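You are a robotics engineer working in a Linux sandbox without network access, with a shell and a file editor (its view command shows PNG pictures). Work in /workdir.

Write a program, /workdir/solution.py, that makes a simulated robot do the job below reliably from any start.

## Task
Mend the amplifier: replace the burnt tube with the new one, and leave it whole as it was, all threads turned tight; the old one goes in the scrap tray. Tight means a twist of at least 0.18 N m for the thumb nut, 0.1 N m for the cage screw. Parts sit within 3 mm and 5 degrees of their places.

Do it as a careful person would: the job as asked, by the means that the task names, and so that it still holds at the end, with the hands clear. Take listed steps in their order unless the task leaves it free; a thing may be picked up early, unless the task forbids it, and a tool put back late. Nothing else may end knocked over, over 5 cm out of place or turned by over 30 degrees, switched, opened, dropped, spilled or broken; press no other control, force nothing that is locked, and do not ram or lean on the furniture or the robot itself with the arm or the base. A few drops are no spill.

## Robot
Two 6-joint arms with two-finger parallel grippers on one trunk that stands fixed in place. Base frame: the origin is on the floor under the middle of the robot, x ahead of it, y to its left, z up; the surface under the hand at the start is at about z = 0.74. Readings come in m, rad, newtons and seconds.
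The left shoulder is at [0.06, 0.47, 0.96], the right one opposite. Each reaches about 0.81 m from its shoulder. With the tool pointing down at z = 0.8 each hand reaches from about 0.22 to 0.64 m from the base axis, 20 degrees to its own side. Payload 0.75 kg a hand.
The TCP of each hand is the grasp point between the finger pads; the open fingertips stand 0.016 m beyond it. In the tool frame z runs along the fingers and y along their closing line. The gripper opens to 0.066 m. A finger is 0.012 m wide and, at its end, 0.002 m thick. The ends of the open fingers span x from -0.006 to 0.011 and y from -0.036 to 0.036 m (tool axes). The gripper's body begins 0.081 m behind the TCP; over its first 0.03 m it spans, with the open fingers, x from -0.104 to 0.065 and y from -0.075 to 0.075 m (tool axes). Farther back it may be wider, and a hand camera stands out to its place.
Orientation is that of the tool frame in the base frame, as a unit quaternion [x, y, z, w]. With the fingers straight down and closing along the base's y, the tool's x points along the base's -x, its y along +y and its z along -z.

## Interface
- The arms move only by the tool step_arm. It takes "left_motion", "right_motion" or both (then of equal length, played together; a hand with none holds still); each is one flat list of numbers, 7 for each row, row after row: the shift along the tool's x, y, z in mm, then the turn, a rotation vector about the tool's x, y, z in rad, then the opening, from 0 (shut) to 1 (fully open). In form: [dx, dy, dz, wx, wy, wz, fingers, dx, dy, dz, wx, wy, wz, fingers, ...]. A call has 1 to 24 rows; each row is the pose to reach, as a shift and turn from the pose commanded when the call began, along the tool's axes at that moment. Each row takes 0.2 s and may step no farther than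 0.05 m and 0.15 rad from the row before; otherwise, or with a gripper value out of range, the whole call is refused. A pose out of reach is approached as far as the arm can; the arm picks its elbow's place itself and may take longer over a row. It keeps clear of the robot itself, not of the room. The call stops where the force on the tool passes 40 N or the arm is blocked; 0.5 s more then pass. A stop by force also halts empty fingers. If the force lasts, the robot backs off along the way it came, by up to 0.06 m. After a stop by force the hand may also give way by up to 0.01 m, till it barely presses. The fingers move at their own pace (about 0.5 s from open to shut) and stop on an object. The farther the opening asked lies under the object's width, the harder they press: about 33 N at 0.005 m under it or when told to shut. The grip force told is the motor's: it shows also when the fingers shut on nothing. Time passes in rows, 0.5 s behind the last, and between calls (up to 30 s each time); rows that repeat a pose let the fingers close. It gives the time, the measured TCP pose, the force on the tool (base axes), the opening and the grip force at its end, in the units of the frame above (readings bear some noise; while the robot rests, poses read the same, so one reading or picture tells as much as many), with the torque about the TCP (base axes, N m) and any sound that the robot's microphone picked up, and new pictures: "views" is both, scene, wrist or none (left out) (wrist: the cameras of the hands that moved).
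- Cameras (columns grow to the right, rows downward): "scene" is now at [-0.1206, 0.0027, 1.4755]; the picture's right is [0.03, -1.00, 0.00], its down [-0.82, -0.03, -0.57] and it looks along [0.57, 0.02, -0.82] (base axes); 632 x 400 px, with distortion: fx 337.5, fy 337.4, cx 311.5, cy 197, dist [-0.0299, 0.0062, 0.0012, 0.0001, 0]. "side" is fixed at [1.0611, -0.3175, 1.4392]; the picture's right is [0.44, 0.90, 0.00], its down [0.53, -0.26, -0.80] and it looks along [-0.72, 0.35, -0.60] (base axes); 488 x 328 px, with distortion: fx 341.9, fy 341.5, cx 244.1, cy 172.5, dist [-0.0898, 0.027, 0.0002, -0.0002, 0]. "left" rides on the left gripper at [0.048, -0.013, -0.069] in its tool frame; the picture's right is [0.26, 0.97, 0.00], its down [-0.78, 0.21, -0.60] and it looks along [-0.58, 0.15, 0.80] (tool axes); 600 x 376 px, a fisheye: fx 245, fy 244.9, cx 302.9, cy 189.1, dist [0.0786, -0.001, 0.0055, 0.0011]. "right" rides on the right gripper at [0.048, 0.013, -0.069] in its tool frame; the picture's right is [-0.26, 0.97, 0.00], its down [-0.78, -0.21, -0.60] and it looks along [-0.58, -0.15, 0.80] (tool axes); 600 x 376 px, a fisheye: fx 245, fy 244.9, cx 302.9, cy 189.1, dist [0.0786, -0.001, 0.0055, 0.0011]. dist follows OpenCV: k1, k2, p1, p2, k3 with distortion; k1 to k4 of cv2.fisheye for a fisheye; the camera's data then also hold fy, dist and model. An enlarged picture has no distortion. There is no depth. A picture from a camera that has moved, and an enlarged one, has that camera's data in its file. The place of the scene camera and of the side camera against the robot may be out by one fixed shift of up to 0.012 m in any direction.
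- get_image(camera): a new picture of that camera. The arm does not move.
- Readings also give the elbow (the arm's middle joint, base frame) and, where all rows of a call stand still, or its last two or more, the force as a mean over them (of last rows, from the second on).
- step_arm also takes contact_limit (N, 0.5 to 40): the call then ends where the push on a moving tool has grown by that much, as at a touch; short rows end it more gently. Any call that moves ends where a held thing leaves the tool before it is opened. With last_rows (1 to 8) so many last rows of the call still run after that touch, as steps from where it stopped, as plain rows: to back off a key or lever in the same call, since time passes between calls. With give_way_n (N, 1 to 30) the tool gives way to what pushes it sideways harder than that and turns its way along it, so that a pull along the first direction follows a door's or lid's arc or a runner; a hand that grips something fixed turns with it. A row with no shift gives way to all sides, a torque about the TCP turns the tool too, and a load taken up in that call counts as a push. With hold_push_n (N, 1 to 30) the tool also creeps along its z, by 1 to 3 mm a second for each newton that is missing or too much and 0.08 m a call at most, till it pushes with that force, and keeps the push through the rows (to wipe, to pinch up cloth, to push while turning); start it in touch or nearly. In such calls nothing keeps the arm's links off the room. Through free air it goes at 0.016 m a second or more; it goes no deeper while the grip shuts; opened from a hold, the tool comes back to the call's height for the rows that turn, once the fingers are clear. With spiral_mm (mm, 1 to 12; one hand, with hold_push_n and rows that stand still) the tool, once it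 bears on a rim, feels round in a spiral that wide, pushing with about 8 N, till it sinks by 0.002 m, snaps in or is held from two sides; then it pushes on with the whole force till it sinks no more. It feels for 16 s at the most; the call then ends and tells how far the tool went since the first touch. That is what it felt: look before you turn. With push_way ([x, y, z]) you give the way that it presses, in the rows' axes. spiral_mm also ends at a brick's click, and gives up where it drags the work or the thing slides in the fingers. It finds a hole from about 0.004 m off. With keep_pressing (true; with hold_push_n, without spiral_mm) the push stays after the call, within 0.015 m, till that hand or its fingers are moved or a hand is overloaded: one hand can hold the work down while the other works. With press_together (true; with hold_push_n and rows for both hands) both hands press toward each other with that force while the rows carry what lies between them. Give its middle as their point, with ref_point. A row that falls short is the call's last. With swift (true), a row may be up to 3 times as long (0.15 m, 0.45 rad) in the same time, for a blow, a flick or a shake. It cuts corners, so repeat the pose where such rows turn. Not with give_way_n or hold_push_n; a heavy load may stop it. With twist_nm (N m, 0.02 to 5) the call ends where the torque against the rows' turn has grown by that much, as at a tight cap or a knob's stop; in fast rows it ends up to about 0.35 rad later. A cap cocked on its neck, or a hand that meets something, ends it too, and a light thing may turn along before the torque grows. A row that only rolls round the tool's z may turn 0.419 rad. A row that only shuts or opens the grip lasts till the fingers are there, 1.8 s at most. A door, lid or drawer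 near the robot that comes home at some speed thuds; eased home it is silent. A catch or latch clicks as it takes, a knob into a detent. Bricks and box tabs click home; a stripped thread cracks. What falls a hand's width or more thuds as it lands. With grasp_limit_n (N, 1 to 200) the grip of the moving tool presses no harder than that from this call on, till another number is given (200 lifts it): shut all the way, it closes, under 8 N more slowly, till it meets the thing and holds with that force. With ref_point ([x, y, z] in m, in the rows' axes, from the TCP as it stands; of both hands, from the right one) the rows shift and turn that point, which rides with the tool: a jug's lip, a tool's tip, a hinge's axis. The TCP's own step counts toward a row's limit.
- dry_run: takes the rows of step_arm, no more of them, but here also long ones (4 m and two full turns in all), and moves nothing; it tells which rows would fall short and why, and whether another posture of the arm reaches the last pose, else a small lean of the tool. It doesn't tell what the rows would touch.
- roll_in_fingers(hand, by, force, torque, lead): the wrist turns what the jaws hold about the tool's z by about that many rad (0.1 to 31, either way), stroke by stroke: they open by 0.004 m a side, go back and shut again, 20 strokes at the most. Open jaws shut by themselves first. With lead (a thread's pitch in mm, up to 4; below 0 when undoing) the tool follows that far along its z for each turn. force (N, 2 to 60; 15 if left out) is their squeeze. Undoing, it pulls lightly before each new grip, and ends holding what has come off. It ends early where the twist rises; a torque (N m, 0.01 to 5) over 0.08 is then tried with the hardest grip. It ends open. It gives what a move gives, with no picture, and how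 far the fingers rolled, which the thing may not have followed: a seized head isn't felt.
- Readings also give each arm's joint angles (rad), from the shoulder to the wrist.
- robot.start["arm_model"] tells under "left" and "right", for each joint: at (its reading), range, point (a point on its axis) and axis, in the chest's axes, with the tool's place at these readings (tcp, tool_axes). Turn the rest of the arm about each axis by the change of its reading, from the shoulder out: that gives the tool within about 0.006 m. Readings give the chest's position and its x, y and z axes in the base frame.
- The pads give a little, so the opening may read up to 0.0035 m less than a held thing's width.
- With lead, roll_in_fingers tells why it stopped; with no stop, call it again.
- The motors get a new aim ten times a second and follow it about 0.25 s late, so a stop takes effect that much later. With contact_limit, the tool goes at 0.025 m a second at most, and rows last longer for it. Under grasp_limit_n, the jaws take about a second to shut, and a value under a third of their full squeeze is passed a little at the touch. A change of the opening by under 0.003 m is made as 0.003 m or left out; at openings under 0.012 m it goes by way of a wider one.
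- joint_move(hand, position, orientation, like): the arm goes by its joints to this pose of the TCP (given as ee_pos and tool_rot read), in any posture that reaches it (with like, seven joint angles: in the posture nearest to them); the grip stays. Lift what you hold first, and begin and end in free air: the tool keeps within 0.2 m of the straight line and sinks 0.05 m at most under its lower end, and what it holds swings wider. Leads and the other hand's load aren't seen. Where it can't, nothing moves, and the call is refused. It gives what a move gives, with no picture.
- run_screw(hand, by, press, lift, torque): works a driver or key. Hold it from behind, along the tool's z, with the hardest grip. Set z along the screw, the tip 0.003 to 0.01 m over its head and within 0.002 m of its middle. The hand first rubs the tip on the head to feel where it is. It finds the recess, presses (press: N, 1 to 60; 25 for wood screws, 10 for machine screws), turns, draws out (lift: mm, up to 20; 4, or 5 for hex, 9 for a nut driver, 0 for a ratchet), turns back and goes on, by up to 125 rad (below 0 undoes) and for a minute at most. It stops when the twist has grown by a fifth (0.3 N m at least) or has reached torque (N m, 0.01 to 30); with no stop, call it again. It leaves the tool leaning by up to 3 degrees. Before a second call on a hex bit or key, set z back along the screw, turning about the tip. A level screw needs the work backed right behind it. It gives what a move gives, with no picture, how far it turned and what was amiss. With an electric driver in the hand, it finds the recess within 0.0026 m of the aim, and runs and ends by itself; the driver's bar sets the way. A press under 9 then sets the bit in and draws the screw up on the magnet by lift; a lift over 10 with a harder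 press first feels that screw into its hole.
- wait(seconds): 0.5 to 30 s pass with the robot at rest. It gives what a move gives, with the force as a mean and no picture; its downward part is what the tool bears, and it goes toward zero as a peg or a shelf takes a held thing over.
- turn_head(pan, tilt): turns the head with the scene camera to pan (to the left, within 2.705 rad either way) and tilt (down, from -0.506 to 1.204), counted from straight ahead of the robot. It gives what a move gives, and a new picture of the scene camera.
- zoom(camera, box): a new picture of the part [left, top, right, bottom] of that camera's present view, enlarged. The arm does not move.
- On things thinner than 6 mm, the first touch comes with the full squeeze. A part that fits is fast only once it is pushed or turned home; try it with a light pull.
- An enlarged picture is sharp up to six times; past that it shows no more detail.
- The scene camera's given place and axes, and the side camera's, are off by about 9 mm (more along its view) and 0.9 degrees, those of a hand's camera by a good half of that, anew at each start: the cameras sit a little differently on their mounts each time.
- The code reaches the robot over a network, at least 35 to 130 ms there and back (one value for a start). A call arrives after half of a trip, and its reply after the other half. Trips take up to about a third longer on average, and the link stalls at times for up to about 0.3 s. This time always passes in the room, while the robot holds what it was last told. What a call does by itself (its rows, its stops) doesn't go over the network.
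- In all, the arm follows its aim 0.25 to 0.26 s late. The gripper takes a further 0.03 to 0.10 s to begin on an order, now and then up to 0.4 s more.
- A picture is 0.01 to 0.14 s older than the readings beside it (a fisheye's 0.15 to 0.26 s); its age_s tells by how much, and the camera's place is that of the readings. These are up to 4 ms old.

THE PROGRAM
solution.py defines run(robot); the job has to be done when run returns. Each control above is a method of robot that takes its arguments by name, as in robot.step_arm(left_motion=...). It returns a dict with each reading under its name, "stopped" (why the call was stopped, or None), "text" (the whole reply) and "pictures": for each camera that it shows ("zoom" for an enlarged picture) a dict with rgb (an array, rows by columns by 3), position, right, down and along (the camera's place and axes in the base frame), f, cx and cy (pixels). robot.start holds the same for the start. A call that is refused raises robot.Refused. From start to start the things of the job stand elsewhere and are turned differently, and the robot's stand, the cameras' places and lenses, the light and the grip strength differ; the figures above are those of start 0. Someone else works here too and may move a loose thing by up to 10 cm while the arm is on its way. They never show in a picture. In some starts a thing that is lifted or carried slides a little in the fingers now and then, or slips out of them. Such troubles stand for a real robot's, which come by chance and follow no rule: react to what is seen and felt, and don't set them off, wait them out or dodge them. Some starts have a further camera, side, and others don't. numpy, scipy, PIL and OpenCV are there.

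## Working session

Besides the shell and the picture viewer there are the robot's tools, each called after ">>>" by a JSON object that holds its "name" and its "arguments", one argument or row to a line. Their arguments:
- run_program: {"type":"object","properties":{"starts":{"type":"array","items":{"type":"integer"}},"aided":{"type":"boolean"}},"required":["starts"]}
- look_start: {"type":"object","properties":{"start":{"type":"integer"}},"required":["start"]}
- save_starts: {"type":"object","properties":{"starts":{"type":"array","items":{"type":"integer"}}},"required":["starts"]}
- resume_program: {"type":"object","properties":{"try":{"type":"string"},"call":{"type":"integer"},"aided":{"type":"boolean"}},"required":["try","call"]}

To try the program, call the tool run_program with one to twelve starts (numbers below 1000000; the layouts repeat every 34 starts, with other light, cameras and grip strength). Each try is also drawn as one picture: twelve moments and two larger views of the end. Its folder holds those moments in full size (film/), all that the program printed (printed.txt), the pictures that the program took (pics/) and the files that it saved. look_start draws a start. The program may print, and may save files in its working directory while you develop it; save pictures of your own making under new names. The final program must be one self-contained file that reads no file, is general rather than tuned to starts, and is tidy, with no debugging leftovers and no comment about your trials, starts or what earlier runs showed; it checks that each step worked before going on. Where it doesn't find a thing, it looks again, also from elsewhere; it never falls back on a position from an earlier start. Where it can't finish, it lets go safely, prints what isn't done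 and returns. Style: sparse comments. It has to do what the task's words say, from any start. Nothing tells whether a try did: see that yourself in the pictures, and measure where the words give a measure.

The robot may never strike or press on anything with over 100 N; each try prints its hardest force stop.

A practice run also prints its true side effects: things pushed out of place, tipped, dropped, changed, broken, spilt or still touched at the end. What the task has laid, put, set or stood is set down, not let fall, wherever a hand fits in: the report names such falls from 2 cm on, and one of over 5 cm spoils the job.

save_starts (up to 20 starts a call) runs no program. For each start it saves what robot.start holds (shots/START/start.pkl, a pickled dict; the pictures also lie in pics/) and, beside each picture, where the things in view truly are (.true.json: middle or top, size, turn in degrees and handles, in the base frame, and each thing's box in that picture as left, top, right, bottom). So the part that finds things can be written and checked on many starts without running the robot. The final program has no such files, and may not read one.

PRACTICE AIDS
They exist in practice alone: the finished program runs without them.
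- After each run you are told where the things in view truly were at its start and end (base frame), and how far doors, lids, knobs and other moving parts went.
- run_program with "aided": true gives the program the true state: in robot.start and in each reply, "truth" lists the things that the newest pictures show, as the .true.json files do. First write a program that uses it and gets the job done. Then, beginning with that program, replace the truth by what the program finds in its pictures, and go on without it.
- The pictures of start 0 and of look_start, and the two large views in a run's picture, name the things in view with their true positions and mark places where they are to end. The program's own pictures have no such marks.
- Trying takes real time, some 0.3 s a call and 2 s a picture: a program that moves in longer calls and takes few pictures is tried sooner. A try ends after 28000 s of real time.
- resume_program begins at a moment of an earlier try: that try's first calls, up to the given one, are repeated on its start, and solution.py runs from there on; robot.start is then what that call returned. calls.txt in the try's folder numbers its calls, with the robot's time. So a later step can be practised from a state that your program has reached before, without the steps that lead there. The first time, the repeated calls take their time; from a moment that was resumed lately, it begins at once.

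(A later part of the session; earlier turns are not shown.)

View /workdir/v/a.png

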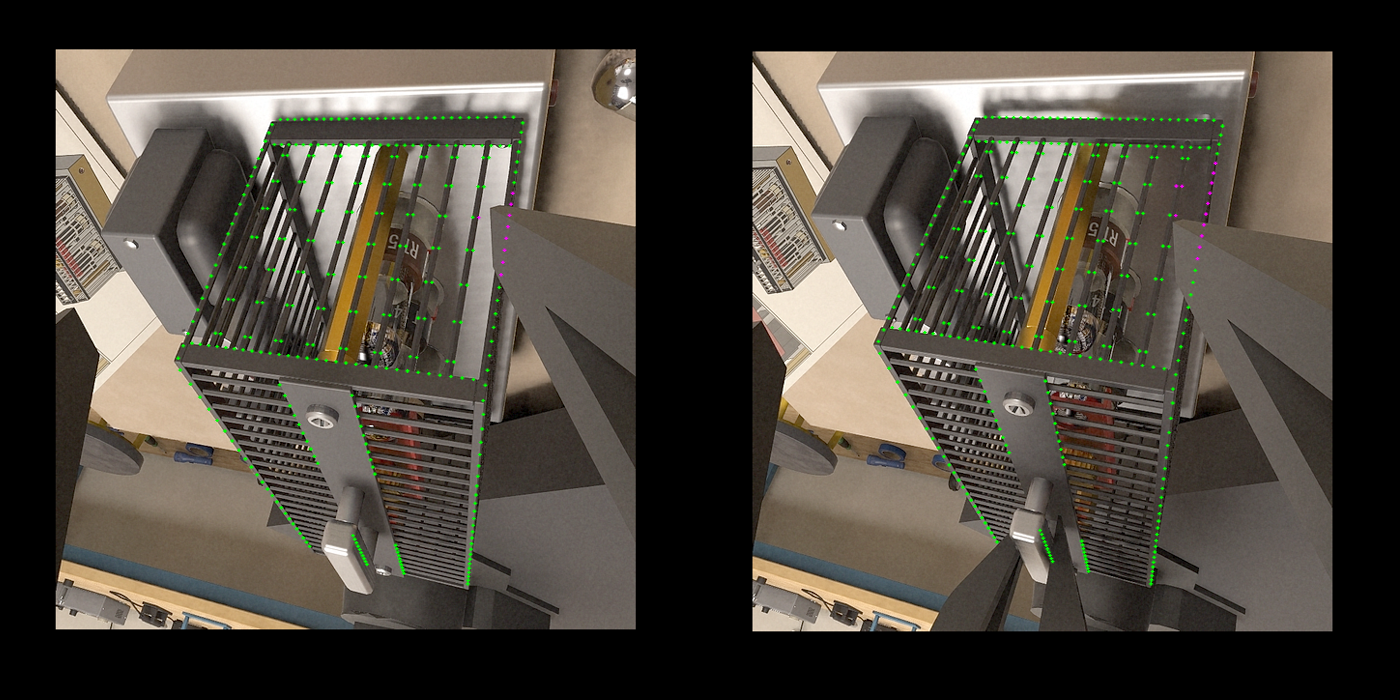

